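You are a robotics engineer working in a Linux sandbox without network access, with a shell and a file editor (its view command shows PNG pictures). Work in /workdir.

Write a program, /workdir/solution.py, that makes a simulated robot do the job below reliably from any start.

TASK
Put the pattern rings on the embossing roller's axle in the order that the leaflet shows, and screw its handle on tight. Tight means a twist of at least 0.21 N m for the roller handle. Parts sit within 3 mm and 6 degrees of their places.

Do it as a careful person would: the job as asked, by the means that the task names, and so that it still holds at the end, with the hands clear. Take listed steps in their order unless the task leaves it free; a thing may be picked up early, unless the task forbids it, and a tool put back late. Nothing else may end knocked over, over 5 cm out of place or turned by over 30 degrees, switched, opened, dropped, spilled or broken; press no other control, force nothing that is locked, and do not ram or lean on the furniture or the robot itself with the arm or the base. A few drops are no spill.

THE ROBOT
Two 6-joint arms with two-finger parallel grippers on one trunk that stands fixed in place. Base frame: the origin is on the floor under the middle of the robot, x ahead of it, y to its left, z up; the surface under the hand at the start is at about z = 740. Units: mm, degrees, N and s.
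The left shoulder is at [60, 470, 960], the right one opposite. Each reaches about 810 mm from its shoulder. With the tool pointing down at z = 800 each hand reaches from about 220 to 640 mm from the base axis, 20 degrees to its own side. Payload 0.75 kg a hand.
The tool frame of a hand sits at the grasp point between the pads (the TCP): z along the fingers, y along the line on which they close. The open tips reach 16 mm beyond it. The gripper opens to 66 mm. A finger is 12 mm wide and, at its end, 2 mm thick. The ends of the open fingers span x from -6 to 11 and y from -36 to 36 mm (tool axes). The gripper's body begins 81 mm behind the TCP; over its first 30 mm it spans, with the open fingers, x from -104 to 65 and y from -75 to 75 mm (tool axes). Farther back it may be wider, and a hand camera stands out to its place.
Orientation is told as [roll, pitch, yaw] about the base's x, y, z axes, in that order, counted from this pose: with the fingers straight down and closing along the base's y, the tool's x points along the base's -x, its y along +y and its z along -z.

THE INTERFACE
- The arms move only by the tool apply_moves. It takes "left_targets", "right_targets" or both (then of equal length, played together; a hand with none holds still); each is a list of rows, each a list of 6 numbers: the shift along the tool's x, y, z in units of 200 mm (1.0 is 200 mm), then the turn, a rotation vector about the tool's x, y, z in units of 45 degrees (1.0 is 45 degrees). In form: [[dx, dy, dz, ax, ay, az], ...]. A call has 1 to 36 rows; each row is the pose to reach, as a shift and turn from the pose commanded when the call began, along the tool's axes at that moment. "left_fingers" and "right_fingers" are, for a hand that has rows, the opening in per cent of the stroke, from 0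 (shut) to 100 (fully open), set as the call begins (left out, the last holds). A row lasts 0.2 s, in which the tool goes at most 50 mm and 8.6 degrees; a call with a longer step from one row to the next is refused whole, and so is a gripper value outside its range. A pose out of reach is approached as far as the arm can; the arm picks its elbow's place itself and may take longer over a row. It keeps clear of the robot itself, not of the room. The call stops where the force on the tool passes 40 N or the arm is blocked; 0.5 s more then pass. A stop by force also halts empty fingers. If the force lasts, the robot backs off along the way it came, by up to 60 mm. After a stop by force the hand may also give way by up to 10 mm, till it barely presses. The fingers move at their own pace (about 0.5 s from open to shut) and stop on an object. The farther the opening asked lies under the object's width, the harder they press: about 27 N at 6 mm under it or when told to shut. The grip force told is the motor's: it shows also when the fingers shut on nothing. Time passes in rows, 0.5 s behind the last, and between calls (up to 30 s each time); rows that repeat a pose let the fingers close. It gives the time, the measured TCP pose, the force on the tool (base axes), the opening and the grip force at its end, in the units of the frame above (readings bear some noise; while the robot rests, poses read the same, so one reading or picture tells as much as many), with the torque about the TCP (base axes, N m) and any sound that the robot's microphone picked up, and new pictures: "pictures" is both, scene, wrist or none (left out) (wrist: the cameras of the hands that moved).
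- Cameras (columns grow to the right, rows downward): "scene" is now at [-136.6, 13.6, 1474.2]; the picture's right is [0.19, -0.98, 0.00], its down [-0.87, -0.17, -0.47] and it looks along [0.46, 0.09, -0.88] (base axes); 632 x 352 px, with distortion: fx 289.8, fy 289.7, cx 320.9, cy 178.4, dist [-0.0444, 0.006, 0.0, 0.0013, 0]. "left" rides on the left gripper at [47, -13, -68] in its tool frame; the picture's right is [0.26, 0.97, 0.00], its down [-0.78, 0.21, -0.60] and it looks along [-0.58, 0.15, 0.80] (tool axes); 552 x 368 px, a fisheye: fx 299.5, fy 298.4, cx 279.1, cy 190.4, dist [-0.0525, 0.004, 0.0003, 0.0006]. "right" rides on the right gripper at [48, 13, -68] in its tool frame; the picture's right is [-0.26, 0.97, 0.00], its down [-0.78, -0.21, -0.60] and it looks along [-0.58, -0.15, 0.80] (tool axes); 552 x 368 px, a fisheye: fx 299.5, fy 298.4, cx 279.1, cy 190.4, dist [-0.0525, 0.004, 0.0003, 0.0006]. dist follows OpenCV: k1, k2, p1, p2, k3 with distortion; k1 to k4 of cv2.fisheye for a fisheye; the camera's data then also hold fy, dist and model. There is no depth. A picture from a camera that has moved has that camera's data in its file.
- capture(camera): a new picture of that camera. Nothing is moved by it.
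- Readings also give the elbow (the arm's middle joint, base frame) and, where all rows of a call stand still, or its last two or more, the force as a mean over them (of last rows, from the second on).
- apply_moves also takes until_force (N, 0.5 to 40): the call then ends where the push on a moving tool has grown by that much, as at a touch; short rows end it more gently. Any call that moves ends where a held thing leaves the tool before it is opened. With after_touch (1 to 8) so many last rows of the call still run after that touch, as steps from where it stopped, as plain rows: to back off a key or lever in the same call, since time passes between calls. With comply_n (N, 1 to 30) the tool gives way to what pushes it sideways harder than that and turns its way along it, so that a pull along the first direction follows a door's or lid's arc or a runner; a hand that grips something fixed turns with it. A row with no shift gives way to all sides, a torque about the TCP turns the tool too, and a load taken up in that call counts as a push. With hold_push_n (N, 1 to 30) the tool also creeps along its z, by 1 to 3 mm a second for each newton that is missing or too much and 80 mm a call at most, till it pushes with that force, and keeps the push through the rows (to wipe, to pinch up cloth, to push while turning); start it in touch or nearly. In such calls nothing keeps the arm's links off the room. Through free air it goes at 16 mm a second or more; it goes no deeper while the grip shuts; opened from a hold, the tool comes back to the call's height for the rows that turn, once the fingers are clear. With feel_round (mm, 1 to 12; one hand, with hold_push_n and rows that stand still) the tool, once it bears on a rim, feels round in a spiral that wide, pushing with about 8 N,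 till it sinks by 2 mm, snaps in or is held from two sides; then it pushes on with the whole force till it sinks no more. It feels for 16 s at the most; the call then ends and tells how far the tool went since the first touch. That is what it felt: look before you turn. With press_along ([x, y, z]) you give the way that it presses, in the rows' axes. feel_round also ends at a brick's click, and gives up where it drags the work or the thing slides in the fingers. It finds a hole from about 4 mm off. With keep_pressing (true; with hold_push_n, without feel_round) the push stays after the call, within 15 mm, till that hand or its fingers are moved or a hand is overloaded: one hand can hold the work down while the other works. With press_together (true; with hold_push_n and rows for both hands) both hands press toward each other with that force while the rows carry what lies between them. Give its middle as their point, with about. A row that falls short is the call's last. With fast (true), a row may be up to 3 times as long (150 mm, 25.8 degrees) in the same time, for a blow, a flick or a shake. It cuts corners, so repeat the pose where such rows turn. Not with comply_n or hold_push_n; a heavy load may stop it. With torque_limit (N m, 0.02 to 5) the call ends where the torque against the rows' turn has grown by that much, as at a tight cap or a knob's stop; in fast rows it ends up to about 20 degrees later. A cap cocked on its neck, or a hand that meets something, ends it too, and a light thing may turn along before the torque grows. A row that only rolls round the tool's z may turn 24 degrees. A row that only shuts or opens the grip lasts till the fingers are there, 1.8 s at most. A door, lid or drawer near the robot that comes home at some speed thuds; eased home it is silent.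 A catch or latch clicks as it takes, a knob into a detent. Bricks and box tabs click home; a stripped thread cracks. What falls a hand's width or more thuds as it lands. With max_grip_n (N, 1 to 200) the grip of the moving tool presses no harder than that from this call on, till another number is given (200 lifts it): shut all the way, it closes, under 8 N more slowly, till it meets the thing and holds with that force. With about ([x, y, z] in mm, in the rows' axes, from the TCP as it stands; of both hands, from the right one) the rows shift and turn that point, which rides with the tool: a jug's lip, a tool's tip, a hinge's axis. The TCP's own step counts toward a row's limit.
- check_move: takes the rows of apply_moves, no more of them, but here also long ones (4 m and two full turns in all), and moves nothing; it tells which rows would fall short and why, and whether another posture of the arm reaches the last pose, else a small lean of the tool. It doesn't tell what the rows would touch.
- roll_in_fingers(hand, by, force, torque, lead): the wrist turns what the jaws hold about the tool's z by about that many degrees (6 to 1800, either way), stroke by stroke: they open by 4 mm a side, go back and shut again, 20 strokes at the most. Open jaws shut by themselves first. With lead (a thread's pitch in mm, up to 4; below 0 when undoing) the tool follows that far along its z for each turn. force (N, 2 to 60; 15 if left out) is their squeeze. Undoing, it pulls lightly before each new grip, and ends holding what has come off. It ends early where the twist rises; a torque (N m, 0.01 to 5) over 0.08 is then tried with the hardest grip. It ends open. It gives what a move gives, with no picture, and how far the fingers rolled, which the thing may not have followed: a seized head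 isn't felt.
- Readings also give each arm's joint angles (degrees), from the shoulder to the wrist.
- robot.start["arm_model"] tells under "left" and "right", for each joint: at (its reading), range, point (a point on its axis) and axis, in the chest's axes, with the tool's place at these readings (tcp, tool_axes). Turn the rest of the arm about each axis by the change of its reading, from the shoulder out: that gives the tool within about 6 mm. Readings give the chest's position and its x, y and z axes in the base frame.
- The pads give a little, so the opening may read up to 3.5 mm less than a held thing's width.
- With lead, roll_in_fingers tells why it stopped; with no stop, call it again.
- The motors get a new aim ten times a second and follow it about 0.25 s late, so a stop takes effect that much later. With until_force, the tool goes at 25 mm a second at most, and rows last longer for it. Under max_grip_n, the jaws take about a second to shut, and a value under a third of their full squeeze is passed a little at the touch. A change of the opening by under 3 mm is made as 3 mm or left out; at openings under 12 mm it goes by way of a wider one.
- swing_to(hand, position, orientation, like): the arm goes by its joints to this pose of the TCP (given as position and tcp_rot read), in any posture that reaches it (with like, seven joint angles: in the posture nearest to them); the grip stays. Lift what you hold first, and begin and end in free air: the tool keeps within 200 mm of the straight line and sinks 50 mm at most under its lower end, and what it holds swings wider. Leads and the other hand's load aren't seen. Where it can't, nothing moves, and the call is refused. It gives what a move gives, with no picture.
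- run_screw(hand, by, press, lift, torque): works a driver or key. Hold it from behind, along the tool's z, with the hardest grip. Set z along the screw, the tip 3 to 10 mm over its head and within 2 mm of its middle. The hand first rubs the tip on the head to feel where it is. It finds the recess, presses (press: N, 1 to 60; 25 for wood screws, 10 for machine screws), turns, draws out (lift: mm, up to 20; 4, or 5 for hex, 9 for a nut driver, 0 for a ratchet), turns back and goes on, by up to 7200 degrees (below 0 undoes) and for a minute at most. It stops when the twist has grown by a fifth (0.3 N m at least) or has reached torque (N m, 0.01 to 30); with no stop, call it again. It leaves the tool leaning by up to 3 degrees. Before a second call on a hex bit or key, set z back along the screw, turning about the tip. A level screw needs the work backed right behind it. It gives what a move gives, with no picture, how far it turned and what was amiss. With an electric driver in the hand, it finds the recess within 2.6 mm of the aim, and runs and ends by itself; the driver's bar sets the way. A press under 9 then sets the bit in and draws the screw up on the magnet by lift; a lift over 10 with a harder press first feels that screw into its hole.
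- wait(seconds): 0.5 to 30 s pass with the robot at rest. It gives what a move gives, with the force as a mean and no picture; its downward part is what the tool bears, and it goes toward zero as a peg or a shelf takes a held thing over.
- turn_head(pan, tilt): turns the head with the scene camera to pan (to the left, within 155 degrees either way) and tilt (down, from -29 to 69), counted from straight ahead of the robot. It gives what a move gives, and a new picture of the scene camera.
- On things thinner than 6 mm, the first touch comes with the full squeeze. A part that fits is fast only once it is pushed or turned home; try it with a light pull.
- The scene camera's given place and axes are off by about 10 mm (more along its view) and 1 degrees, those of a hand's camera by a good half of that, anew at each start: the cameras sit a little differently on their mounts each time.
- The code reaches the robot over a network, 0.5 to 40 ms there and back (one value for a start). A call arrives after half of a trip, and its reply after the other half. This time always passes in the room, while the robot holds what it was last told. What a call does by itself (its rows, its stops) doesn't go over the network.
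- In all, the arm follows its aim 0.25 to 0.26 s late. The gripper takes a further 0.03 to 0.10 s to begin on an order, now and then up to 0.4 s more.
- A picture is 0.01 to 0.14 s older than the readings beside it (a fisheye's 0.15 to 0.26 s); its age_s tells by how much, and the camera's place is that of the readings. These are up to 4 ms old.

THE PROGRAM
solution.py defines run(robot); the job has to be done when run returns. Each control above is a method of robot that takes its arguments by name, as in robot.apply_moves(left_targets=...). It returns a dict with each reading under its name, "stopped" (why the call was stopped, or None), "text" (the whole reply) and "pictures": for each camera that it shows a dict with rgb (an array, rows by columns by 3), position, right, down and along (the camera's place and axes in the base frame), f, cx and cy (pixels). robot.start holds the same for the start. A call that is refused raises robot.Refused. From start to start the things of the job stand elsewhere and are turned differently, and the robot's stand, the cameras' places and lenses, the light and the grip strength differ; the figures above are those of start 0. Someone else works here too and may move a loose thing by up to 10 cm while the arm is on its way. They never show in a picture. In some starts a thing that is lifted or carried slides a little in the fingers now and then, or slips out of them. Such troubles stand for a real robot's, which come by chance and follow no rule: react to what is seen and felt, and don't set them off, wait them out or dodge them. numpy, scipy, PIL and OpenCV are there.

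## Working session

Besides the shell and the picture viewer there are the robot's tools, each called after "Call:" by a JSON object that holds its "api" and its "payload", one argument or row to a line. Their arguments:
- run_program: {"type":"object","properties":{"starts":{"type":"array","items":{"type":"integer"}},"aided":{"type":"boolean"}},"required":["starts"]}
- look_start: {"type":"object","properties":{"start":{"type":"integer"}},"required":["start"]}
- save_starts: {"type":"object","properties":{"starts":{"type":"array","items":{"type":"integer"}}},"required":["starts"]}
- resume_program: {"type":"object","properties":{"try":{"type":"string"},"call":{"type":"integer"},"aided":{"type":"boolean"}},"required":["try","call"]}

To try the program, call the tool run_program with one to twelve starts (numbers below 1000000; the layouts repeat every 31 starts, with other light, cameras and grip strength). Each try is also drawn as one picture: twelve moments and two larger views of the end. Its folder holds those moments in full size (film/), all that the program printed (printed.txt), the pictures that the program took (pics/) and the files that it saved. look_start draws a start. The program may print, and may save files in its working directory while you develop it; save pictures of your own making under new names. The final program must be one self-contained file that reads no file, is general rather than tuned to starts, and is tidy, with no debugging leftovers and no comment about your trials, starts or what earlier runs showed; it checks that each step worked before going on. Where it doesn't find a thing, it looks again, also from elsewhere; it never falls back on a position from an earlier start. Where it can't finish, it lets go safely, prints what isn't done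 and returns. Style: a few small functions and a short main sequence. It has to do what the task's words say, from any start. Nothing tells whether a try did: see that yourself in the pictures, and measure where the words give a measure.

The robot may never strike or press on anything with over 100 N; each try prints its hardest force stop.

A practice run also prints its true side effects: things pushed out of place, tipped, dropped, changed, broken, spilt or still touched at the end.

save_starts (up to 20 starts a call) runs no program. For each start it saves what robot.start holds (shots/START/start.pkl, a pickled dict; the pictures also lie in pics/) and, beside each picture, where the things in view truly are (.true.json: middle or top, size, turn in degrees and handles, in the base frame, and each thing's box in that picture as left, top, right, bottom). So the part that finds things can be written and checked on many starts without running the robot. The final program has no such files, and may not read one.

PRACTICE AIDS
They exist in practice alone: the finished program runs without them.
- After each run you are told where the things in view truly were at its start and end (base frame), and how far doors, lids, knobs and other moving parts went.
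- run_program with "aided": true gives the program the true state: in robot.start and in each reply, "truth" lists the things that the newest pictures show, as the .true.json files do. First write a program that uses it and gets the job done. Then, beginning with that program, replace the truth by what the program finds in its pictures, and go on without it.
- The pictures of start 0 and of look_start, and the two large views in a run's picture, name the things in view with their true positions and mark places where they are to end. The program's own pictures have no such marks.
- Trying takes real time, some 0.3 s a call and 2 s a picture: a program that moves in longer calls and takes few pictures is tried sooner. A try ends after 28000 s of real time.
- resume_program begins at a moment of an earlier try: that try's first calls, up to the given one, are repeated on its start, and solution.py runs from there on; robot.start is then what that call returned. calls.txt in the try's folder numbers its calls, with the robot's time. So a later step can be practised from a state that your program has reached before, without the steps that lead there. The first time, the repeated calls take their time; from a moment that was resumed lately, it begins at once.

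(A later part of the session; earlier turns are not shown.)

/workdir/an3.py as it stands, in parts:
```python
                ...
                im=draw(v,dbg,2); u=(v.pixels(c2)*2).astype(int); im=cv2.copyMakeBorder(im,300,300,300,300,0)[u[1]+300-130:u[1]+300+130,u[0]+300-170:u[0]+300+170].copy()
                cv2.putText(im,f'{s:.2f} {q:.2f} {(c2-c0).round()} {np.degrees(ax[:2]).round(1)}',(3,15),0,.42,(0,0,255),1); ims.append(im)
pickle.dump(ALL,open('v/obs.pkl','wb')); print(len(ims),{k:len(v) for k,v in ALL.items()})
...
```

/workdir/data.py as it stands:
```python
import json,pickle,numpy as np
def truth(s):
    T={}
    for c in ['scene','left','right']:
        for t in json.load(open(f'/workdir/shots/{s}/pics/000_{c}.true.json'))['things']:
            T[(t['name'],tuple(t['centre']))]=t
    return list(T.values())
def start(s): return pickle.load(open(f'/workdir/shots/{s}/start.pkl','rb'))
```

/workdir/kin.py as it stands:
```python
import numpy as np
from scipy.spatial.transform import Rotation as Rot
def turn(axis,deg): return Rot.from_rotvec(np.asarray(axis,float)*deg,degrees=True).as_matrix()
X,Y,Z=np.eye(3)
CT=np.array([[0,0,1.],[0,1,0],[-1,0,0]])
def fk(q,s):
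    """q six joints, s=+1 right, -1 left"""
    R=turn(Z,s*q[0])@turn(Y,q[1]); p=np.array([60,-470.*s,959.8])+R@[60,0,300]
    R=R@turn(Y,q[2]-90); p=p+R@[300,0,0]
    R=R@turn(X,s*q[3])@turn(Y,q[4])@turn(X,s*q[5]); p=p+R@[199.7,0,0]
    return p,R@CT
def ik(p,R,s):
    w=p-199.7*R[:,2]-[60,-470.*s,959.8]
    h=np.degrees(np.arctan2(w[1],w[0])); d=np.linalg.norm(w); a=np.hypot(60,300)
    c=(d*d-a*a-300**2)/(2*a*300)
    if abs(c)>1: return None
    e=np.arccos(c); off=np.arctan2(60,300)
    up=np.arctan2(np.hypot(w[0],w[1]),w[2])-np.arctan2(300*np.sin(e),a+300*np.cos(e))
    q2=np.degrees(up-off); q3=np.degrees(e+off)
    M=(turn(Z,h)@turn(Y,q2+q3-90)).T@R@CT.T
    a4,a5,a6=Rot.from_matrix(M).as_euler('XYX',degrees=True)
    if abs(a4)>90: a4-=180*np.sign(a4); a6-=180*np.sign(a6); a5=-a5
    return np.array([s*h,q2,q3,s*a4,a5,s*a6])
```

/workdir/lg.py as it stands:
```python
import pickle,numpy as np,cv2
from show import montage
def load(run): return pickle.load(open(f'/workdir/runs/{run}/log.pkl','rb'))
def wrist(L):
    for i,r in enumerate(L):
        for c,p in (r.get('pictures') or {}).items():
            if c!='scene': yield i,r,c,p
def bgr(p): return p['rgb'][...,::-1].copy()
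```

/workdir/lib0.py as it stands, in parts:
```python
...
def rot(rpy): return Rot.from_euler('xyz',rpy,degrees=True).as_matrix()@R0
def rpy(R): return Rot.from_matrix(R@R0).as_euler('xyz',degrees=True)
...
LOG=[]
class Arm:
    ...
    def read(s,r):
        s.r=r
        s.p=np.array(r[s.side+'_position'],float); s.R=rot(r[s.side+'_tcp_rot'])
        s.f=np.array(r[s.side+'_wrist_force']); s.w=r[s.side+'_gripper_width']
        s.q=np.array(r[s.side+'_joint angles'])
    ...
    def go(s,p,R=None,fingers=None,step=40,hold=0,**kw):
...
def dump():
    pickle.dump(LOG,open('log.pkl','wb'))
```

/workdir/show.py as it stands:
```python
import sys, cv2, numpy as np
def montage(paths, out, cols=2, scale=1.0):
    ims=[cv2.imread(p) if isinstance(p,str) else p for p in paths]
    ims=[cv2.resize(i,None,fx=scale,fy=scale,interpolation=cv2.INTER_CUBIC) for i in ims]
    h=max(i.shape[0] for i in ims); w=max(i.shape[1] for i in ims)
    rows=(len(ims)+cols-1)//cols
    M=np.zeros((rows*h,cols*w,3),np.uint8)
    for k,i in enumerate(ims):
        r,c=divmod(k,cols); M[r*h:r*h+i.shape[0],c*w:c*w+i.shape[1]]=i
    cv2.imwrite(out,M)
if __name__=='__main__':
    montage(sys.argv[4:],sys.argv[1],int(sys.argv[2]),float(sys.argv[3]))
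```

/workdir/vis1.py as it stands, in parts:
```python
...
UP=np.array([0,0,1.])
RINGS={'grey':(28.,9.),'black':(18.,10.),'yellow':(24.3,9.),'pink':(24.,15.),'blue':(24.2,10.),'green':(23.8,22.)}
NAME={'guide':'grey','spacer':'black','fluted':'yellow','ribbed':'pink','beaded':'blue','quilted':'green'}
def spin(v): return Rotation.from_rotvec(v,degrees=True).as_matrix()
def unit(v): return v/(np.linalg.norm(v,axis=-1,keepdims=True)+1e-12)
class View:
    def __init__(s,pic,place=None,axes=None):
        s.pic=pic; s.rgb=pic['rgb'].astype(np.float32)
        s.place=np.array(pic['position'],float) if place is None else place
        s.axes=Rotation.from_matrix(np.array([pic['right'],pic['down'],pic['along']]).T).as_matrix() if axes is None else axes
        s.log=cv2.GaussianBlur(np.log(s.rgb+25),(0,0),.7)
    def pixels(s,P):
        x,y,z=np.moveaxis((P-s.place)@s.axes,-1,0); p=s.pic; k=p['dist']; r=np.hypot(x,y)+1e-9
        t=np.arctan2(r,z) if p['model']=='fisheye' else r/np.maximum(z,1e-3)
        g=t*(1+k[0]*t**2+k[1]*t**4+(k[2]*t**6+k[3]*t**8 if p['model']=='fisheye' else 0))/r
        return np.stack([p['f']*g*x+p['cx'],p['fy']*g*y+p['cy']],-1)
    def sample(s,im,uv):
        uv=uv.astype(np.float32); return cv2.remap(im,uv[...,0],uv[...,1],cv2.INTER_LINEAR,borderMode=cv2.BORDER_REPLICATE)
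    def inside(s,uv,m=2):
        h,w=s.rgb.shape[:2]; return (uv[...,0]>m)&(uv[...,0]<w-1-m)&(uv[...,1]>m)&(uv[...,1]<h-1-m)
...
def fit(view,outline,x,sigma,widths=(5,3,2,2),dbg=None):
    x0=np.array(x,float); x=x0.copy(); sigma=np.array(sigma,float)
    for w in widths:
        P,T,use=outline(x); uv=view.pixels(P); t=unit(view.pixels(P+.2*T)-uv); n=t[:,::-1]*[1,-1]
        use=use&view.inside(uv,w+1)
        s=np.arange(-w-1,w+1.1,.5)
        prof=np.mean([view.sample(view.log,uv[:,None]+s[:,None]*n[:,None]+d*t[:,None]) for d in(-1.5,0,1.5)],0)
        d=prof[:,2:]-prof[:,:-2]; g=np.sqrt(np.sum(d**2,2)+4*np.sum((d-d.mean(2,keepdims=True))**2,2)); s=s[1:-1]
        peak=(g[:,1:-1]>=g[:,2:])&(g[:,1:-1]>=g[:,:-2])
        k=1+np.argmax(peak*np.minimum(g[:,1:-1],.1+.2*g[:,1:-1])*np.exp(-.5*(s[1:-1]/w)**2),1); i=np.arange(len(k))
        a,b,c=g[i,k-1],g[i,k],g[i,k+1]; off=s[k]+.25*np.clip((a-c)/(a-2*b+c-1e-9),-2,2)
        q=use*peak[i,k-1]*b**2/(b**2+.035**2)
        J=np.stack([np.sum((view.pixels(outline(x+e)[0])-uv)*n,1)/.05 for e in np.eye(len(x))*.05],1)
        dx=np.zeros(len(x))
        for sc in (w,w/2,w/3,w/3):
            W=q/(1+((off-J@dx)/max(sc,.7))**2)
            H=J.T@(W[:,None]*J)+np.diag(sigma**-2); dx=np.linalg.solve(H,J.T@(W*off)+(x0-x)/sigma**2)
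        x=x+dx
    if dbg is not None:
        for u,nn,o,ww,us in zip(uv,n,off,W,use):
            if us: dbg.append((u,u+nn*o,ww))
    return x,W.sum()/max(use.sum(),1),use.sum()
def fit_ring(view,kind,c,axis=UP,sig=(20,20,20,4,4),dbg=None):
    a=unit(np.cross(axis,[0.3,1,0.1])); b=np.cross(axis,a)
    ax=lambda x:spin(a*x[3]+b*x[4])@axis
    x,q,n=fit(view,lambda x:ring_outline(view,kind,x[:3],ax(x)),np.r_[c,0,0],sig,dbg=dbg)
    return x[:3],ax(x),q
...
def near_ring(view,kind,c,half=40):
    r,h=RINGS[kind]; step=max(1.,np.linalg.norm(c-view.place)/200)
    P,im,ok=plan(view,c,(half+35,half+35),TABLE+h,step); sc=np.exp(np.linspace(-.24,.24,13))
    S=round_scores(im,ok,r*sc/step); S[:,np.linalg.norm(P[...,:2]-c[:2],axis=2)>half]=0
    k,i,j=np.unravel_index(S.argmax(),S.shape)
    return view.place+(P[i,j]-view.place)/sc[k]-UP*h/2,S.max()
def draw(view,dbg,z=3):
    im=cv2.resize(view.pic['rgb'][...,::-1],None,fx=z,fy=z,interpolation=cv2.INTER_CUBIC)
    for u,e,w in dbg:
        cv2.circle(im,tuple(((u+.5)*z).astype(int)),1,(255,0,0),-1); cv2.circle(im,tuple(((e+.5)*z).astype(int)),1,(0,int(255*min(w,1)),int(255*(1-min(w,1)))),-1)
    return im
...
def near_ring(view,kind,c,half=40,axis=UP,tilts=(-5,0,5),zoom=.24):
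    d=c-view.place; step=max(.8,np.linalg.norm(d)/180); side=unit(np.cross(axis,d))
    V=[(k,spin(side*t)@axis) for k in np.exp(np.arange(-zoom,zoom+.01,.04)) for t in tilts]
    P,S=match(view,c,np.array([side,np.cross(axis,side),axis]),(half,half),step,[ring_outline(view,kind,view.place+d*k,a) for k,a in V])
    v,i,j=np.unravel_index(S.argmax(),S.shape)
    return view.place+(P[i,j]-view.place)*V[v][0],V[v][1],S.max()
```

View /workdir/v/a.png

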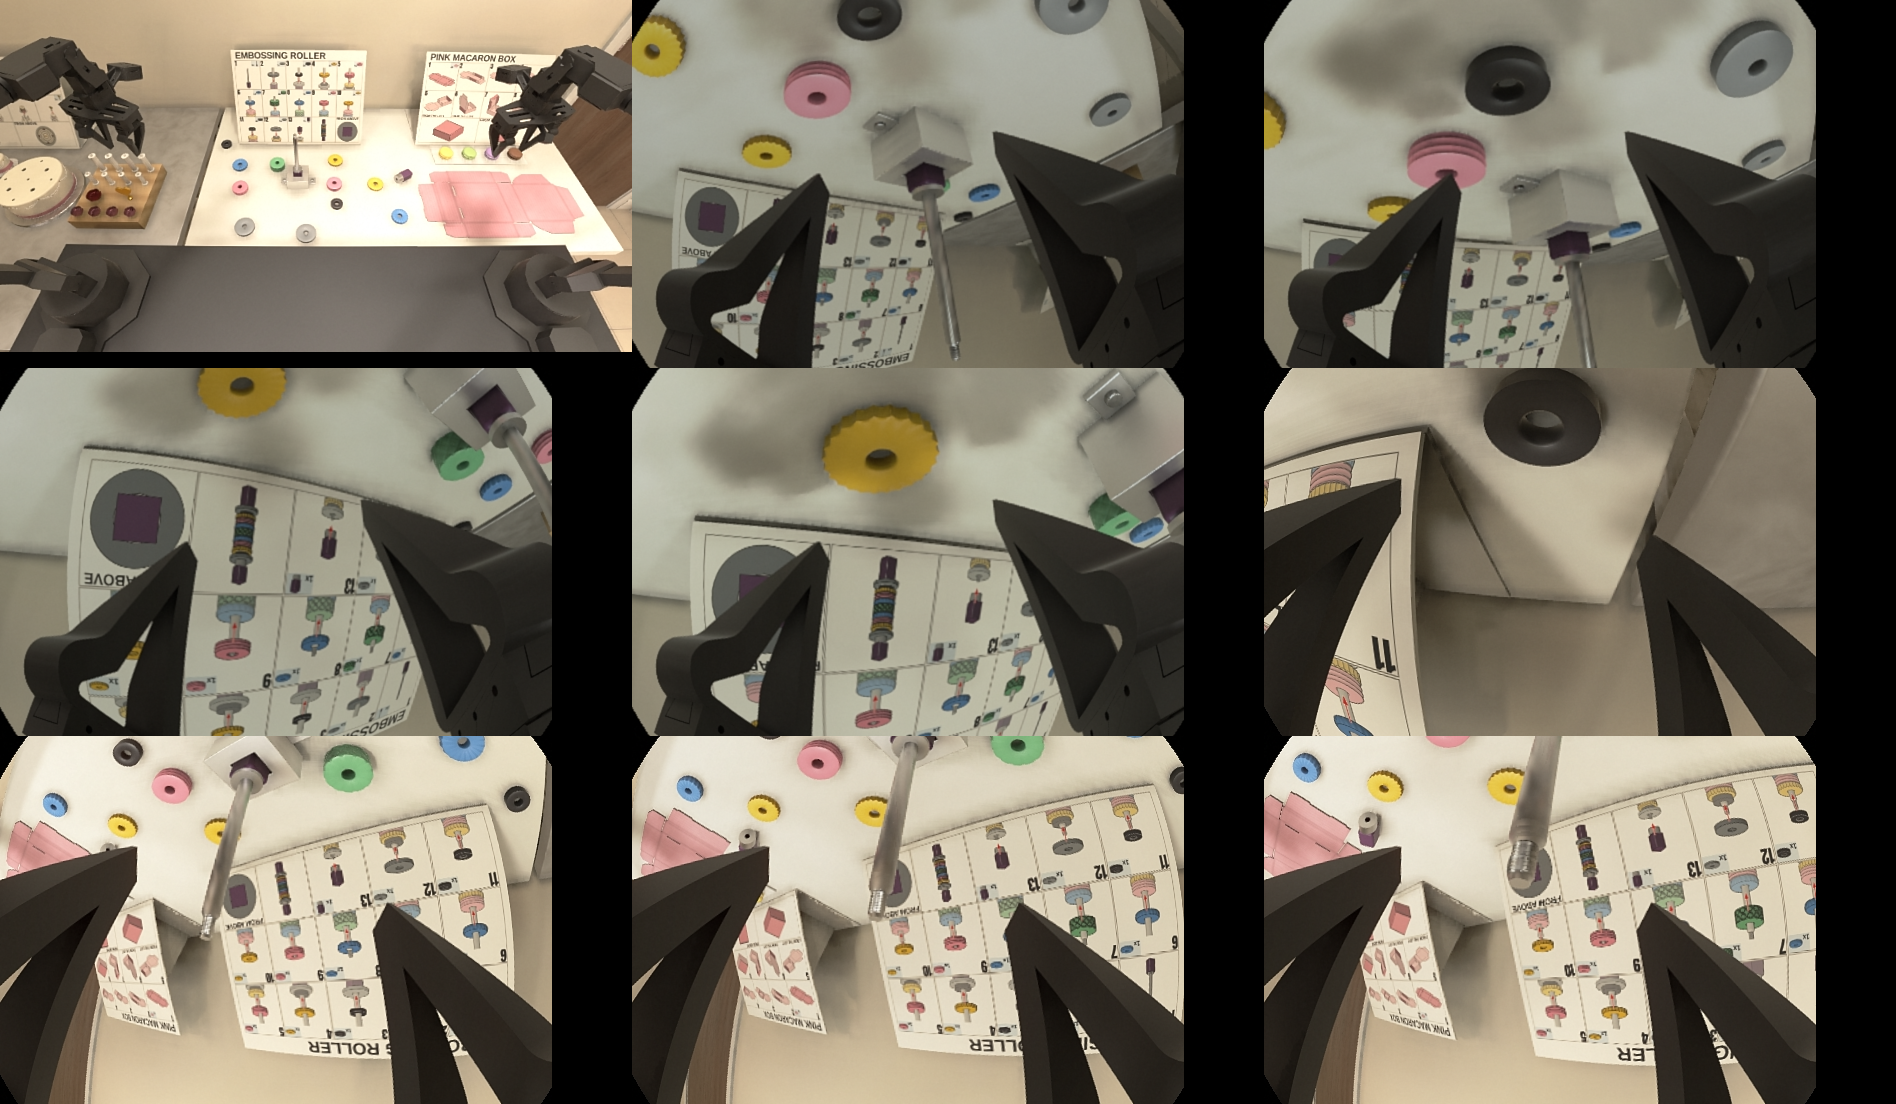

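```bash
cd /workdir && cat > an4.py <<'EOF'
import pickle,numpy as np,sys
from scipy.optimize import least_squares
from vis1 import *; from kin import *; from lib0 import rot,rpy
O=pickle.load(open('v/obs.pkl','rb'))
def chain(q,s):
    R=turn(Z,s*q[0]); p=np.array([60,-470.*s,959.8]); ax=[(p,s*Z)]
    ax.append((p,R@Y)); R=R@turn(Y,q[1]); p=p+R@[60,0,300]
    ax.append((p,R@Y)); R=R@turn(Y,q[2]-90); p=p+R@[300,0,0]
    ax.append((p,s*R@X)); R=R@turn(X,s*q[3]); ax.append((p,R@Y)); R=R@turn(Y,q[4]); ax.append((p,s*R@X)); R=R@turn(X,s*q[5]); t=p+R@[199.7,0,0]
    return ax,t,R@CT
def grav(q,s):
    ax,t,R=chain(q,s); sh,el,wr=ax[1][0],ax[2][0],ax[4][0]
    M=[((sh+el)/2,.8,1),((el+wr)/2,.75,2),(wr+(t-wr)*.4,.8,5)]
    return np.array([sum(m*9.81*(np.cross((c-p)/1000,-Z)@a) for c,m,k in M if k>=j) for j,(p,a) in enumerate(ax)])
def study(key,use,verbose=False):
    run,side=key; s=1 if side=='right' else -1; obs=O[key]; pre=[]
    for i,r,p,kind,c0,cc,axc,q,sc in obs:
        qq=np.delete(r[side+'_joint angles'],2); P=np.array(r[side+'_position']); R=rot(r[side+'_tcp_rot'])
        v=View(p); pre.append((qq,fk(qq,s),grav(qq,s),P,R,v,c0,cc,axc))
    names=dict(off=(6,3.),mt=(3,5.),mr=(3,1.),g=(3,.5),scale=(1,.03),base=(6,3.),slope=(6,.02))
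    idx={};n=0
    for k in use: idx[k]=slice(n,n+names[k][0]); n+=names[k][0]
    sig=np.concatenate([[names[k][1]]*names[k][0] for k in use])
    def get(x,k): return x[idx[k]] if k in idx else np.zeros(names[k][0])
    def res(x,raw=False):
        out=[]; cache={}
        for qq,(p0,R0),G,P,R,v,c0,cc,axc in pre:
            kk=tuple(qq)
            if kk not in cache:
                g=get(x,'g'); d=get(x,'off')+G*np.array([0,g[0],g[1],g[2],g[2],g[2]])+get(x,'slope')*(qq-[50,20,70,0,60,0])
                p1,R1=fk(qq+d,s); D=R1@R0.T
                pl=p1+D@(v.place-p0); A=D@v.axes
                pl=pl+A@get(x,'mt'); A=A@spin(get(x,'mr'))
                b=get(x,'base'); B=spin(b[3:]/5); sh=np.array([60,-470*s,740]); pl=sh+B@(pl-sh)+b[:3]; A=B@A
                cache[kk]=pl,A
            pl,A=cache[kk]
            e=(c0-pl)@A; d=np.linalg.norm(cc); u=cc/d; a=unit(np.cross(u,[0,1,0.])); b=np.cross(u,a)
            e=e-cc*(1+get(x,'scale')[0]); t=UP@A-axc
            out.append([e@a,e@b,e@u,np.degrees(t@a),np.degrees(np.linalg.norm(t)),d])
        out=np.array(out)
        if raw: return out
        d=out[:,5]
        return np.r_[out[:,0]/(.5+d/500),out[:,1]/(.5+d/500),out[:,2]/(1+d*d/10000),x/sig]
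    x=least_squares(res,np.zeros(n),loss='soft_l1',x_scale=sig).x
    o=res(x,True); md=np.median(abs(o),0)
    print(run[4:],side[0],len(o),'lat med %.2f %.2f p90 %.2f dist %.1f tilt %.1f'%(md[0],md[1],np.percentile(np.hypot(o[:,0],o[:,1]),90),md[2],md[4]),*[f'{k} {get(x,k).round(2)}' for k in use])
    if verbose:
        for ob,oo in zip(obs,o): print(ob[0],ob[3],oo.round(1))
if __name__=='__main__':
  for use in (['off'],['off','mt','mr'],['off','mt','mr','g']):
    print(use)
    for key in O:
        if len(O[key])>15: study(key,use)
EOF
time python3 an4.py
```

```text
['off']
start5 r 20 lat med 3.70 4.74 p90 20.23 dist 23.2 tilt 1.8 off [ 1.26 -4.48  6.74 -0.7  -5.81  0.73]
start5 l 16 lat med 1.29 2.05 p90 17.67 dist 3.6 tilt 1.2 off [-0.6   2.35 -5.64 -1.25  5.13 -0.61]
start6 r 19 lat med 1.70 0.59 p90 5.40 dist 8.0 tilt 0.8 off [-0.93  0.85 -3.57 -0.33  5.44  0.27]
start6 l 24 lat med 0.50 1.40 p90 11.29 dist 7.3 tilt 0.8 off [ 0.57 -0.24 -1.5  -2.29  2.55  1.81]
start13 l 20 lat med 0.81 1.19 p90 2.31 dist 18.5 tilt 1.5 off [ 0.19 -0.6  -0.24 -0.07 -0.28  2.04]
start12 l 19 lat med 2.13 1.76 p90 11.96 dist 7.4 tilt 2.9 off [ 1.71 -0.55 -1.31 -4.14  2.67  3.  ]
start12 r 17 lat med 0.64 0.76 p90 6.55 dist 9.0 tilt 0.8 off [-0.55 -1.71 -0.74  2.29  4.59 -0.45]
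['off', 'mt', 'mr']
start5 r 20 lat med 1.23 1.50 p90 5.31 dist 10.8 tilt 1.9 off [ 0.54  0.45 -1.62 -1.09 -0.44  2.15] mt [  7.99   3.98 -32.11] mr [ 1.18 -0.65 -0.42]
start5 l 16 lat med 0.86 1.03 p90 15.93 dist 5.1 tilt 0.9 off [ 0.56 -0.13 -1.6  -1.9   2.83  0.71] mt [ 6.45  5.27 15.83] mr [ 0.45  0.31 -0.06]
start6 r 19 lat med 0.66 0.95 p90 3.73 dist 6.9 tilt 1.1 off [ 0.29  1.11 -1.7  -0.99  2.69  1.38] mt [-8.59 12.72  2.32] mr [ 1.06 -0.04  0.34]
start6 l 24 lat med 0.45 0.75 p90 8.33 dist 7.2 tilt 1.0 off [ 0.33  0.74 -1.   -2.18  1.54  1.75] mt [-4.11 13.07 -1.66] mr [ 1.02  0.07 -0.02]
start13 l 20 lat med 0.45 1.06 p90 1.88 dist 18.4 tilt 1.5 off [ 0.1  -1.04  0.91  0.32 -0.77  1.51] mt [-3.23  2.51  3.69] mr [-0.27  0.2   0.06]
start12 l 19 lat med 0.74 1.06 p90 4.70 dist 8.8 tilt 2.2 off [ 0.75  0.74 -0.81 -3.35  0.75  1.05] mt [-13.63  15.84  -5.54] mr [2.06 1.41 0.8 ]
start12 r 17 lat med 0.61 1.03 p90 3.30 dist 7.6 tilt 1.4 off [-0.37  0.47 -0.51  1.91  2.77  0.21] mt [ 0.14 19.13 -7.14] mr [0.57 0.52 0.34]
['off', 'mt', 'mr', 'g']
start5 r 20 lat med 0.98 0.86 p90 3.43 dist 10.0 tilt 1.4 off [-0.41 -6.01  2.95 -0.36 -1.19  0.9 ] mt [ 14.9   -3.2  -14.31] mr [ 1.05 -0.14 -0.12] g [ 0.43 -0.2   0.23]
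start5 l 16 lat med 0.91 1.04 p90 15.76 dist 5.4 tilt 0.8 off [ 0.61  0.86 -2.3  -1.92  2.56  0.76] mt [ 7.27  5.2  12.97] mr [ 0.37  0.34 -0.06] g [-0.09  0.11  0.05]
start6 r 19 lat med 0.95 0.80 p90 2.99 dist 7.1 tilt 0.8 off [ 0.29  1.61 -2.41 -0.86  2.5   1.18] mt [-9.   10.04  1.47] mr [ 0.46 -0.04  0.32] g [-0.09  0.23  0.72]
start6 l 24 lat med 0.51 1.06 p90 6.09 dist 7.1 tilt 0.9 off [ 0.32 -0.15 -1.   -2.01  1.45  1.64] mt [-4.13 10.26  1.4 ] mr [ 0.67  0.03 -0.03] g [0.03 0.15 1.68]
start13 l 20 lat med 0.29 0.86 p90 1.79 dist 18.1 tilt 1.5 off [-0.07 -1.58  0.92  0.37 -0.98  1.33] mt [-5.24  2.7   5.31] mr [-0.19  0.17  0.09] g [ 0.03  0.17 -0.06]
start12 l 19 lat med 0.56 1.02 p90 3.40 dist 5.0 tilt 2.4 off [ 0.93 -0.25 -1.21 -3.6  -0.86  1.6 ] mt [-10.86   9.92  -1.75] mr [1.65 1.14 0.59] g [-0.06  0.71  1.29]
start12 r 17 lat med 0.51 0.68 p90 2.24 dist 7.0 tilt 1.2 off [-0.55 -4.65  1.68  1.98  2.26  0.02] mt [0.34 6.18 3.37] mr [1.8  0.27 0.14] g [ 0.31 -0.09  0.07]
real	0m7.507s
user	0m6.787s
sys	0m0.745s
```

```bash
cd /workdir && python3 -c "
from an4 import *
study(('007_start13','left'),['off','mt','mr','g'],True)
study(('007_start6','left'),['off','mt','mr','g'],True)
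o=O[('007_start6','left')]
for ob in o[::4]:
    r,p=ob[1],ob[2]; R=rot(r['left_tcp_rot']); v=View(p)
    print((v.place-r['left_position'])@R, (R.T@v.axes).ravel().round(3),p['age_s'],p['dist'],p['f'],p['cx'],p['cy'])
"

```

```text
start13 l 20 lat med 0.29 0.86 p90 1.79 dist 18.1 tilt 1.5 off [-0.07 -1.58  0.92  0.37 -0.98  1.33] mt [-5.24  2.7   5.31] mr [-0.19  0.17  0.09] g [ 0.03  0.17 -0.06]
0 green [ -2.6   0.3   0.2   1.3   1.9 359.9]
0 pink [  0.3   1.3  -7.8  -0.4   1.1 365.4]
0 yellow [  0.2  -0.7   0.   -0.7   1.7 335.4]
0 black [  0.6  -0.1   1.7  -4.2   5.2 333.3]
16 blue [ -0.2   0.2  -8.6   0.2   0.3 200.1]
17 black [  0.    0.2  -1.3   0.8   2.2 111.2]
24 black [ -0.2  -1.7 -18.4   0.7   2.2 325.9]
24 blue [ -0.4  -0.8 -23.5   0.4   1.  374.4]
25 black [  0.2   1.2 -15.9   0.2   1.5 283.9]
25 blue [ -0.3   2.3 -19.1   0.2   1.1 334.2]
25 green [  0.3   0.3  -4.3  -0.2   1.2 263. ]
28 black [  1.    0.4 -23.2   0.6   3.2 356.4]
28 yellow [  0.2   1.  -22.1   0.2   1.5 390.5]
28 pink [ -0.5   0.8 -19.5   0.3   1.5 381.9]
28 blue [  1.    1.4 -27.9   1.1   2.1 382. ]
29 black [ -0.   -1.1 -17.9   0.7   0.9 315.1]
29 yellow [ -0.3  -1.  -22.4   0.2   1.1 353.3]
29 pink [ -0.6  -1.3 -22.    0.1   1.7 347.2]
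29 blue [ -0.2  -0.3 -23.    0.4   1.2 341.3]
29 green [  0.5  -1.5  -3.5   0.6   1.4 206.6]
start6 l 24 lat med 0.51 1.06 p90 6.09 dist 7.1 tilt 0.9 off [ 0.32 -0.15 -1.   -2.01  1.45  1.64] mt [-4.13 10.26  1.4 ] mr [ 0.67  0.03 -0.03] g [0.03 0.15 1.68]
0 yellow [  0.8   0.4   2.8  -3.1   5.1 377.6]
0 black [ -0.1  -1.2  16.5  -1.3   1.7 345.5]
25 grey [  0.6  -1.7 -13.3   0.1   0.8 390.5]
25 black [ -3.6  -1.7 -60.8   7.    7.5 377.8]
25 blue [  0.5  -1.1  -9.5  -0.1   0.9 267. ]
25 green [ -0.1  -0.6  -7.6   0.6   0.7 278.1]
26 blue [ -0.2   0.1 -10.5  -0.    0.6 237.1]
26 green [ -0.3   0.7 -10.2   0.3   1.  252.3]
29 green [ -1.   -1.3   1.5   1.1   1.6 193.8]
30 blue [  0.1   0.6  -1.4  -0.    1.1 117.7]
33 grey [  2.1  -2.9  -2.5   0.1   0.6 243.4]
33 blue [  4.3  -2.6  -5.8  -0.3   0.7 198.2]
33 pink [ -0.2   0.7 -25.6   0.8   2.3 300.4]
34 grey [  1.1  -1.1  -4.    0.2   1.  212.5]
34 green [  0.4  -0.5   0.9   0.1   0.1 108.7]
37 black [ -1.    0.6 -21.8   0.1   1.  331. ]
37 blue [  1.3  -0.2 -14.   -0.5   0.7 327.7]
37 green [  0.4   0.2  -9.7  -0.1   0.4 311.6]
38 yellow [ -0.4   0.5  -3.   -0.5   0.8 169.9]
38 black [ -1.6   1.   -1.4   1.3   1.5 114.2]
41 grey [  0.    9.1  -6.7  -0.1   0.2 381.2]
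42 grey [ -1.4   6.2  -0.3  -0.5   0.9 335. ]
42 grey [ -1.1   6.8  -1.2  -0.2   1.2 346.6]
43 pink [ -0.    5.6 -10.4   0.4   0.8 353.7]
[ 48.17 -13.41 -68.39] [ 0.26 -0.78 -0.58  0.97  0.21  0.15  0.   -0.6   0.8 ] 0.214 [-0.05  0.    0.    0.  ] 299.5 279.1 190.4
[ 47.32 -13.75 -67.94] [ 0.26 -0.78 -0.58  0.97  0.2   0.15 -0.   -0.6   0.8 ] 0.211 [-0.05  0.    0.    0.  ] 299.5 279.1 190.4
[ 47.5  -13.53 -68.08] [ 0.26 -0.78 -0.58  0.97  0.2   0.15 -0.   -0.6   0.8 ] 0.225 [-0.05  0.    0.    0.  ] 299.5 279.1 190.4
[ 47.45 -13.7  -67.95] [ 0.26 -0.78 -0.58  0.97  0.2   0.15 -0.   -0.6   0.8 ] 0.229 [-0.05  0.    0.    0.  ] 299.5 279.1 190.4
[ 47.31 -13.48 -67.47] [ 0.26 -0.78 -0.58  0.97  0.2   0.15 -0.   -0.6   0.8 ] 0.199 [-0.05  0.    0.    0.  ] 299.5 279.1 190.4
[ 46.91 -13.54 -67.41] [ 0.26 -0.78 -0.58  0.97  0.2   0.15 -0.   -0.6   0.8 ] 0.213 [-0.05  0.    0.    0.  ] 299.5 279.1 190.4
```

```bash
cd /workdir && cat > e4.py <<'EOF'
SH={'left':np.array([60,470.]),'right':np.array([60,-470.])}
def lean(side,xy,tilt,dh=0,roll=0):
    d=np.array(xy[:2])-SH[side]
    return rot([roll,-tilt,np.degrees(np.arctan2(d[1],d[0]))+dh])
def run(robot):
    L=Arm(robot,'left'); Rr=Arm(robot,'right')
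    things=robot.start['truth']; LOG.append(robot.start)
    for A,y in((Rr,-400),(L,400)):
        p=np.array([300,y,1050.]); R=lean(A.side,p,0)
        r=robot.swing_to(hand=A.side,position=list(p),orientation=list(rpy(R))); A.read(r); A.cp=p; A.cR=R
    r=robot.turn_head(pan=0,tilt=52); LOG.append(r)
    ax=np.array([t for t in things if t['name']=='roller axle'][0]['centre'])
    rings=np.array([t['centre'] for t in things if t['name'].endswith(' ring')])
    rng=np.random.default_rng(1)
    A,sg=(Rr,-1) if ax[1]>0 else (L,1)
    n=0
    while n<40:
        p=np.array([rng.uniform(200,ax[0]-40),ax[1]+sg*rng.uniform(140,380),rng.uniform(830,1030)])
        R=lean(A.side,p,rng.uniform(-25,40),rng.uniform(-70,70),rng.uniform(-20,20))
        q=ik(p,R,-sg)
        if q is None or q[2]<20 or not 20<q[4]<120 or abs(q[3])>70 or q[1]>65 or abs(q[5])>120: continue
        cam=p+R@[47,0,-68]; al=R@[-.58,.15*sg,.8]; dn=R@[-.78,.21*sg,-.6]; d=rings-cam; dist=np.linalg.norm(d,axis=1); u=d/dist[:,None]
        ok=(u@al>.7)&(u@dn<.2)&(u@dn>-.5)&(dist<380)&(-u[:,2]>.35)
        if ok.sum()<4: continue
        n+=1
        A.go(p,R,hold=2,pictures='wrist')
    dump()
EOF
cat lib0.py kin.py e4.py > solution.py; python3 -c "
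import data
for s in range(31):
    T=data.truth(s); ax=[t for t in T if t['name']=='roller axle'][0]['centre']; h=[t for t in T if t['name']=='roller handle']
    R=[t['centre'] for t in T if t['name'].endswith(' ring')]
    print(s,ax[:2],len(R),sum(r[1]<ax[1]+60 for r in R),sum(r[1]>ax[1]-60 for r in R),h and (h[0]['centre'][:2],h[0]['yaw']))
"
```

```text
0 [440.0, -40.0] 11 7 7 ([684.0, -276.0], 156.0)
1 [490.0, 10.0] 11 7 5 ([445.0, -249.0], 165.0)
2 [540.0, 60.0] 11 6 8 ([377.0, -175.0], -10.0)
3 [490.0, 10.0] 11 6 8 ([531.0, -121.0], -32.0)
4 [490.0, -90.0] 11 8 6 ([577.0, -231.0], -49.0)
5 [440.0, 60.0] 11 6 6 ([450.0, -270.0], -60.0)
6 [440.0, -40.0] 11 7 6 ([386.0, -226.0], 17.0)
7 [490.0, -40.0] 11 5 7 ([531.0, 67.0], 165.0)
8 [540.0, 10.0] 11 6 7 ([471.0, -84.0], 180.0)
9 [490.0, -40.0] 11 7 7 ([457.0, 42.0], 37.0)
10 [440.0, 10.0] 11 6 8 ([321.0, -219.0], 93.0)
11 [540.0, 10.0] 11 7 7 ([520.0, 140.0], 79.0)
12 [490.0, 10.0] 11 6 7 ([649.0, -219.0], -170.0)
13 [540.0, 60.0] 11 7 8 ([477.0, 188.0], 169.0)
14 [540.0, 110.0] 11 7 5 ([655.0, -156.0], 65.0)
15 [440.0, 60.0] 11 7 6 ([457.0, -219.0], -39.0)
16 [490.0, -40.0] 11 7 4 ([382.0, -23.0], -38.0)
17 [490.0, -90.0] 11 7 7 ([551.0, -41.0], 135.0)
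18 [440.0, 60.0] 11 6 6 ([371.0, -106.0], 103.0)
19 [540.0, 10.0] 11 7 7 ([411.0, -79.0], 88.0)
20 [540.0, 60.0] 11 6 7 ([495.0, -57.0], 8.0)
21 [440.0, 10.0] 11 6 6 ([389.0, 75.0], -123.0)
22 [440.0, 60.0] 11 7 6 ([315.0, -223.0], -107.0)
23 [440.0, 10.0] 11 6 8 ([456.0, -283.0], -22.0)
24 [440.0, -40.0] 11 7 7 ([545.0, -208.0], 175.0)
25 [440.0, 10.0] 11 7 5 ([529.0, -172.0], -58.0)
26 [540.0, -40.0] 11 7 6 ([431.0, -201.0], -128.0)
27 [440.0, -40.0] 11 6 6 ([528.0, -60.0], 50.0)
28 [440.0, 10.0] 11 6 7 ([407.0, -208.0], 113.0)
29 [440.0, -40.0] 11 5 7 ([524.0, -307.0], 19.0)
30 [490.0, 10.0] 11 5 8 ([478.0, -116.0], 59.0)
```

```bash
cd /workdir && cat > /tmp/t.py <<'EOF'
import sys; sys.path.insert(0,'/workdir')
from solution import *; import data
for s in (14,26,19):
    things=data.truth(s)
    ax=np.array([t for t in things if t['name']=='roller axle'][0]['centre'])
    rings=np.array([t['centre'] for t in things if t['name'].endswith(' ring')])
    rng=np.random.default_rng(1); side,sg=('right',-1) if ax[1]>0 else ('left',1); n=0;tr=0;Q=[]
    while n<40 and tr<20000:
        tr+=1
        p=np.array([rng.uniform(200,ax[0]-40),ax[1]+sg*rng.uniform(140,380),rng.uniform(830,1030)])
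        R=lean(side,p,rng.uniform(-25,40),rng.uniform(-70,70),rng.uniform(-20,20))
        q=ik(p,R,-sg)
        if q is None or q[2]<20 or not 20<q[4]<120 or abs(q[3])>70 or q[1]>65 or abs(q[5])>120: continue
        cam=p+R@[47,0,-68]; al=R@[-.58,.15*sg,.8]; dn=R@[-.78,.21*sg,-.6]; d=rings-cam; dist=np.linalg.norm(d,axis=1); u=d/dist[:,None]
        ok=(u@al>.7)&(u@dn<.2)&(u@dn>-.5)&(dist<380)&(-u[:,2]>.35)
        if ok.sum()<4: continue
        n+=1;Q.append(q)
    print(s,n,tr,np.min(Q,0),np.max(Q,0))
EOF
python3 /tmp/t.py
```

```text
14 40 168 [ 27.76  -3.71  28.68 -37.07  28.43 -82.66] [ 78.47  50.61 127.27  39.67 118.3   71.45]
26 40 1297 [ 21.2    7.08  48.56 -21.73  24.51 -91.87] [ 60.36  45.25 129.6   56.87 104.65  49.66]
19 40 602 [  19.52   -4.41   50.13  -27.61   20.14 -101.46] [ 58.75  48.81 137.64  66.75  94.56  63.27]
```

Call:
{"api": "run_program", "payload": {
  "starts": [14,26,19],
  "aided": true
}}

```text
start 14: the program ran to its end; ended at 87 s after 43 calls; force stops 0; side effects: none; picture: runs/008_start14/film.png
truly, at the start (base frame, mm): guide ring middle [614.0, 311.0, 744.0], turned -30.0 degrees; spacer ring middle [352.0, -139.0, 745.0], turned -179.0 degrees; fluted ring middle [463.0, 205.0, 744.0], turned 154.0 degrees; ribbed ring middle [465.0, 118.0, 747.0], turned -70.0 degrees; beaded ring middle [361.0, 346.0, 745.0], turned 106.0 degrees; quilted ring middle [635.0, 43.0, 751.0], turned -169.0 degrees; beaded ring middle [547.0, -213.0, 745.0], turned -37.0 degrees; ribbed ring middle [347.0, 47.0, 747.0], turned 120.0 degrees; fluted ring middle [382.0, -47.0, 744.0], turned -134.0 degrees; spacer ring middle [605.0, 388.0, 745.0], turned 111.0 degrees; guide ring middle [485.0, -108.0, 744.0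], turned 2.0 degrees; roller handle middle [655.0, -156.0, 754.0], turned 65.0 degrees; roller axle middle [540.0, 110.0, 845.0], turned -90.0 degrees; pink macaron box inner wall middle [462.0, -288.0, 741.0], turned to 0.0 degrees (shut 90.0, open 0.0); pink macaron box wall top middle [462.0, -315.0, 741.0], turned to -0.0 degrees (shut 90.0, open 0.0); pink macaron box right front ear middle [366.0, -341.0, 741.0], turned to -0.0 degrees (shut 90.0, open 0.0)
truly, at the end (base frame, mm): guide ring middle [614.0, 311.0, 744.0], turned -30.0 degrees; spacer ring middle [352.0, -139.0, 745.0], turned -179.0 degrees; fluted ring middle [463.0, 205.0, 744.0], turned 154.0 degrees; ribbed ring middle [465.0, 118.0, 747.0], turned -70.0 degrees; beaded ring middle [361.0, 346.0, 745.0], turned 106.0 degrees; quilted ring middle [635.0, 43.0, 751.0], turned -169.0 degrees; beaded ring middle [547.0, -213.0, 745.0], turned -37.0 degrees; ribbed ring middle [347.0, 47.0, 747.0], turned 120.0 degrees; fluted ring middle [382.0, -47.0, 744.0], turned -134.0 degrees; spacer ring middle [605.0, 388.0, 745.0], turned 111.0 degrees; guide ring middle [485.0, -108.0, 744.0], turned 2.0 degrees; roller handle middle [655.0, -156.0, 754.0], turned 65.0 degrees; pink macaron box inner wall middle [462.0, -288.0, 741.0], turned to 0.0 degrees (shut 90.0, open 0.0); pink macaron box wall top middle [462.0, -315.0, 741.0], turned to -0.0 degrees (shut 90.0, open 0.0); pink macaron box right front ear middle [366.0, -341.0, 741.0], turned to -0.0 degrees (shut 90.0, open 0.0); pink macaron box front wall middle [462.0, -343.0, 741.0], turned to -0.0 degrees (shut 90.0, open 0.0)
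truly, parts that move: pink macaron box inner wall turns from 90 (shut) to 0 (open) degrees: 0 at the start, 0 to 0 on the way, 0 at the end; pink macaron box wall top turns from 90 (shut) to 0 (open) degrees: -0 at the start, -0 to -0 on the way, -0 at the end; pink macaron box right front ear turns from 90 (shut) to 0 (open) degrees: -0 at the start, -0 to -0 on the way, -0 at the end; pink macaron box right side turns from 90 (shut) to 0 (open) degrees: -0 at the start, -0 to -0 on the way, -0 at the end; pink macaron box right back ear turns from 90 (shut) to 0 (open) degrees: 0 at the start, 0 to 0 on the way, 0 at the end; pink macaron box front wall turns from 90 (shut) to 0 (open) degrees: -0 at the start, -0 to -0 on the way, -0 at the end

start 26: the program ran to its end; ended at 89 s after 43 calls; force stops 0; side effects: none; picture: runs/008_start26/film.png
truly, at the start (base frame, mm): guide ring middle [366.0, 187.0, 744.0], turned 129.0 degrees; spacer ring middle [581.0, 71.0, 745.0], turned 92.0 degrees; fluted ring middle [523.0, -170.0, 744.0], turned -70.0 degrees; ribbed ring middle [371.0, -326.0, 747.0], turned 151.0 degrees; beaded ring middle [617.0, -16.0, 745.0], turned -148.0 degrees; quilted ring middle [619.0, -122.0, 751.0], turned 15.0 degrees; beaded ring middle [538.0, -283.0, 745.0], turned -50.0 degrees; ribbed ring middle [371.0, -98.0, 747.0], turned -154.0 degrees; fluted ring middle [624.0, -218.0, 744.0], turned -97.0 degrees; spacer ring middle [580.0, 201.0, 745.0], turned -159.0 degrees; guide ring middle [390.0, 48.0, 744.0], turned -21.0 degrees; roller handle middle [431.0, -201.0, 754.0], turned -128.0 degrees; roller axle middle [540.0, -40.0, 845.0], turned -90.0 degrees; pink macaron box inner wall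 middle [462.0, -438.0, 741.0], turned to 0.0 degrees (shut 90.0, open 0.0); sugar rose middle [392.0, 410.0, 781.0], turned -90.0 degrees; pink macaron box right front ear middle [366.0, -491.0, 741.0], turned to -0.0 degrees (shut 90.0, open 0.0)
truly, at the end (base frame, mm): guide ring middle [366.0, 187.0, 744.0], turned 129.0 degrees; spacer ring middle [581.0, 71.0, 745.0], turned 92.0 degrees; fluted ring middle [523.0, -170.0, 744.0], turned -70.0 degrees; ribbed ring middle [371.0, -326.0, 747.0], turned 151.0 degrees; beaded ring middle [617.0, -16.0, 745.0], turned -148.0 degrees; quilted ring middle [619.0, -122.0, 751.0], turned 15.0 degrees; beaded ring middle [538.0, -283.0, 745.0], turned -50.0 degrees; ribbed ring middle [371.0, -98.0, 747.0], turned -154.0 degrees; fluted ring middle [624.0, -218.0, 744.0], turned -97.0 degrees; spacer ring middle [580.0, 201.0, 745.0], turned -159.0 degrees; guide ring middle [390.0, 48.0, 744.0], turned -21.0 degrees; roller handle middle [431.0, -201.0, 754.0], turned -128.0 degrees; short pillar middle [496.0, 410.0, 796.0], turned -90.0 degrees; sugar rose middle [392.0, 410.0, 781.0], turned -90.0 degrees; long pillar middle [548.0, 410.0, 802.0], turned -90.0 degrees; heart topper middle [444.0, 435.0, 796.0], turned -90.0 degrees
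truly, parts that move: pink macaron box inner wall turns from 90 (shut) to 0 (open) degrees: 0 at the start, 0 to 0 on the way, 0 at the end; pink macaron box right front ear turns from 90 (shut) to 0 (open) degrees: -0 at the start, -0 to -0 on the way, -0 at the end; pink macaron box wall top turns from 90 (shut) to 0 (open) degrees: -0 at the start, -0 to -0 on the way, -0 at the end

start 19: the program ran to its end; ended at 92 s after 43 calls; force stops 0; side effects: none; picture: runs/008_start19/film.png
truly, at the start (base frame, mm): guide ring middle [626.0, 119.0, 744.0], turned -79.0 degrees; spacer ring middle [515.0, -176.0, 745.0], turned -19.0 degrees; fluted ring middle [464.0, 9.0, 744.0], turned 112.0 degrees; ribbed ring middle [333.0, 34.0, 747.0], turned -135.0 degrees; beaded ring middle [632.0, 36.0, 745.0], turned -26.0 degrees; quilted ring middle [577.0, 240.0, 751.0], turned 3.0 degrees; beaded ring middle [503.0, -313.0, 745.0], turned -133.0 degrees; ribbed ring middle [478.0, 247.0, 747.0], turned -170.0 degrees; fluted ring middle [630.0, -97.0, 744.0], turned -130.0 degrees; spacer ring middle [404.0, 151.0, 745.0], turned 32.0 degrees; guide ring middle [423.0, -177.0, 744.0], turned 177.0 degrees; roller handle middle [411.0, -79.0, 754.0], turned 88.0 degrees; roller axle middle [540.0, 10.0, 845.0], turned -90.0 degrees; sugar rose middle [392.0, 460.0, 781.0], turned -90.0 degrees; heart topper middle [444.0, 485.0, 796.0], turned -90.0 degrees; short pillar middle [496.0, 460.0, 796.0], turned -90.0 degrees
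truly, at the end (base frame, mm): guide ring middle [626.0, 119.0, 744.0], turned -79.0 degrees; spacer ring middle [515.0, -176.0, 745.0], turned -19.0 degrees; fluted ring middle [464.0, 9.0, 744.0], turned 112.0 degrees; ribbed ring middle [333.0, 34.0, 747.0], turned -135.0 degrees; beaded ring middle [632.0, 36.0, 745.0], turned -26.0 degrees; quilted ring middle [577.0, 240.0, 751.0], turned 3.0 degrees; beaded ring middle [503.0, -313.0, 745.0], turned -133.0 degrees; ribbed ring middle [478.0, 247.0, 747.0], turned -170.0 degrees; fluted ring middle [630.0, -97.0, 744.0], turned -130.0 degrees; spacer ring middle [404.0, 151.0, 745.0], turned 32.0 degrees; guide ring middle [423.0, -177.0, 744.0], turned 177.0 degrees; roller handle middle [411.0, -79.0, 754.0], turned 88.0 degrees; pink macaron box inner wall middle [462.0, -388.0, 741.0], turned to 0.0 degrees (shut 90.0, open 0.0); sugar rose middle [392.0, 460.0, 781.0], turned -90.0 degrees; heart topper middle [444.0, 485.0, 796.0], turned -90.0 degrees; sugar rose middle [392.0, 510.0, 781.0], turned -90.0 degrees
truly, parts that move: pink macaron box right front ear turns from 90 (shut) to 0 (open) degrees: -0 at the start, -0 to -0 on the way, -0 at the end; pink macaron box right side turns from 90 (shut) to 0 (open) degrees: -0 at the start, -0 to -0 on the way, -0 at the end; pink macaron box inner wall turns from 90 (shut) to 0 (open) degrees: 0 at the start, 0 to 0 on the way, 0 at the end; pink macaron box wall top turns from 90 (shut) to 0 (open) degrees: -0 at the start, -0 to -0 on the way, -0 at the end; pink macaron box front wall turns from 90 (shut) to 0 (open) degrees: -0 at the start, -0 to -0 on the way, -0 at the end
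```

```bash
cd /workdir && python3 - <<'EOF'
import re
s=open('vis1.py').read()
s=s.replace("s.log=cv2.GaussianBlur(np.log(s.rgb+25),(0,0),.7)","s.soft=cv2.GaussianBlur(s.rgb,(0,0),.6); s.log=np.log(s.soft+25)")
s=s.replace("prof=np.mean([view.sample(view.log,","prof=np.mean([view.sample(view.soft,")
s=s.replace("d=prof[:,2:]-prof[:,:-2]; g=","d=(prof[:,2:]-prof[:,:-2])/(prof.mean((1,2),keepdims=True)+25); g=")
open('vis1.py','w').write(s)
EOF
cat > an5.py <<'EOF'
from lg import *; from vis1 import *; from kin import *; from lib0 import rot,rpy
from scipy.optimize import least_squares
import sys
ALL={}; ims=[]
for run in sys.argv[1:]:
    L=load(run); rings=[t for t in L[0]['truth'] if t['name'].endswith(' ring')]
    for i,r,c,p in wrist(L):
        if i==0: continue
        v=View(p); obs=[]
        for k,t in enumerate(rings):
            kind=NAME[t['name'].split()[0]]; c0=np.r_[t['centre'][:2],740+RINGS[kind][1]/2]
            d=np.linalg.norm(c0-v.place)
            if d>480 or ((c0-v.place)@v.axes)[2]<20 or not v.inside(v.pixels(c0),20): continue
            if (v.place[2]-750)/d<.3: continue
            c1,a1,s=near_ring(v,kind,c0,35,tilts=(0,),zoom=.12)
            dbg=[]; c2,ax,q=fit_ring(v,kind,c1,a1,dbg=dbg)
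            if q>.55 and s>.4: ALL.setdefault((run,c),[]).append((i,r,dict(p,rgb=p['rgb'][:1,:1]),kind,c0,(c2-v.place)@v.axes,ax@v.axes,q,s))
            if d<200 and len(ims)<24:
                im=draw(v,dbg,3); u=(v.pixels(c2)*3).astype(int); im=cv2.copyMakeBorder(im,300,300,300,300,0)[u[1]+300-130:u[1]+300+130,u[0]+300-170:u[0]+300+170].copy()
                cv2.putText(im,f'{s:.2f} {q:.2f} {(c2-c0).round()} {np.degrees(ax[:2]).round(1)}',(3,15),0,.42,(0,0,255),1); ims.append(im)
pickle.dump(ALL,open('v/obs.pkl','wb')); print(len(ims),{k:len(v) for k,v in ALL.items()})
montage(ims[:24],'v/a.png',6,.93)
EOF
time python3 an5.py 008_start14 008_start26 008_start19; python3 an4.py
```

```text
12 {('008_start14', 'right'): 210, ('008_start26', 'left'): 193, ('008_start19', 'right'): 186}
['off']
start14 r 210 lat med 0.93 1.81 p90 4.49 dist 12.4 tilt 1.0 off [ 1.18  0.23 -0.02 -2.87 -1.75 -1.26]
start26 l 193 lat med 1.06 1.02 p90 3.39 dist 16.9 tilt 1.5 off [ 0.21 -1.61  1.97 -0.45 -1.63  0.6 ]
start19 r 186 lat med 1.11 1.03 p90 3.75 dist 13.7 tilt 1.0 off [ 0.25 -0.92  1.17  2.21 -2.32 -1.27]
['off', 'mt', 'mr']
start14 r 210 lat med 0.67 0.66 p90 2.01 dist 13.3 tilt 1.3 off [ 1.7  -0.06  0.23 -2.84 -1.89 -0.71] mt [-5.14 -2.83  2.03] mr [-0.36  0.14 -0.42]
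start26 l 193 lat med 0.29 0.34 p90 1.11 dist 15.4 tilt 0.9 off [ 0.09 -0.16  0.43 -0.37 -0.89  0.5 ] mt [-1.15  2.51 -8.34] mr [ 0.01  0.04 -0.03]
start19 r 186 lat med 0.90 0.92 p90 3.44 dist 13.6 tilt 1.0 off [ 0.1  -0.58  0.66  2.19 -2.06 -0.44] mt [ 2.63 -1.77 -2.  ] mr [-0.11  0.16 -0.88]
['off', 'mt', 'mr', 'g']
start14 r 210 lat med 0.66 0.57 p90 1.91 dist 13.3 tilt 1.3 off [ 1.68 -0.62  0.69 -2.83 -2.14 -0.8 ] mt [-5.03 -2.35  2.63] mr [-0.23  0.11 -0.36] g [ 0.05 -0.03 -0.14]
start26 l 193 lat med 0.29 0.31 p90 1.11 dist 15.4 tilt 0.9 off [ 0.1  -0.3   0.57 -0.36 -0.9   0.51] mt [-1.09  2.58 -8.38] mr [ 0.01  0.05 -0.02] g [ 0.02 -0.04 -0.02]
start19 r 186 lat med 0.86 0.69 p90 2.89 dist 13.1 tilt 0.9 off [ 0.02 -2.24  1.32  2.25 -2.38 -0.62] mt [ 2.74 -1.33  0.23] mr [ 0.22  0.18 -0.75] g [ 0.17 -0.01  0.27]
real	0m19.579s
user	0m19.291s
sys	0m0.361s
```

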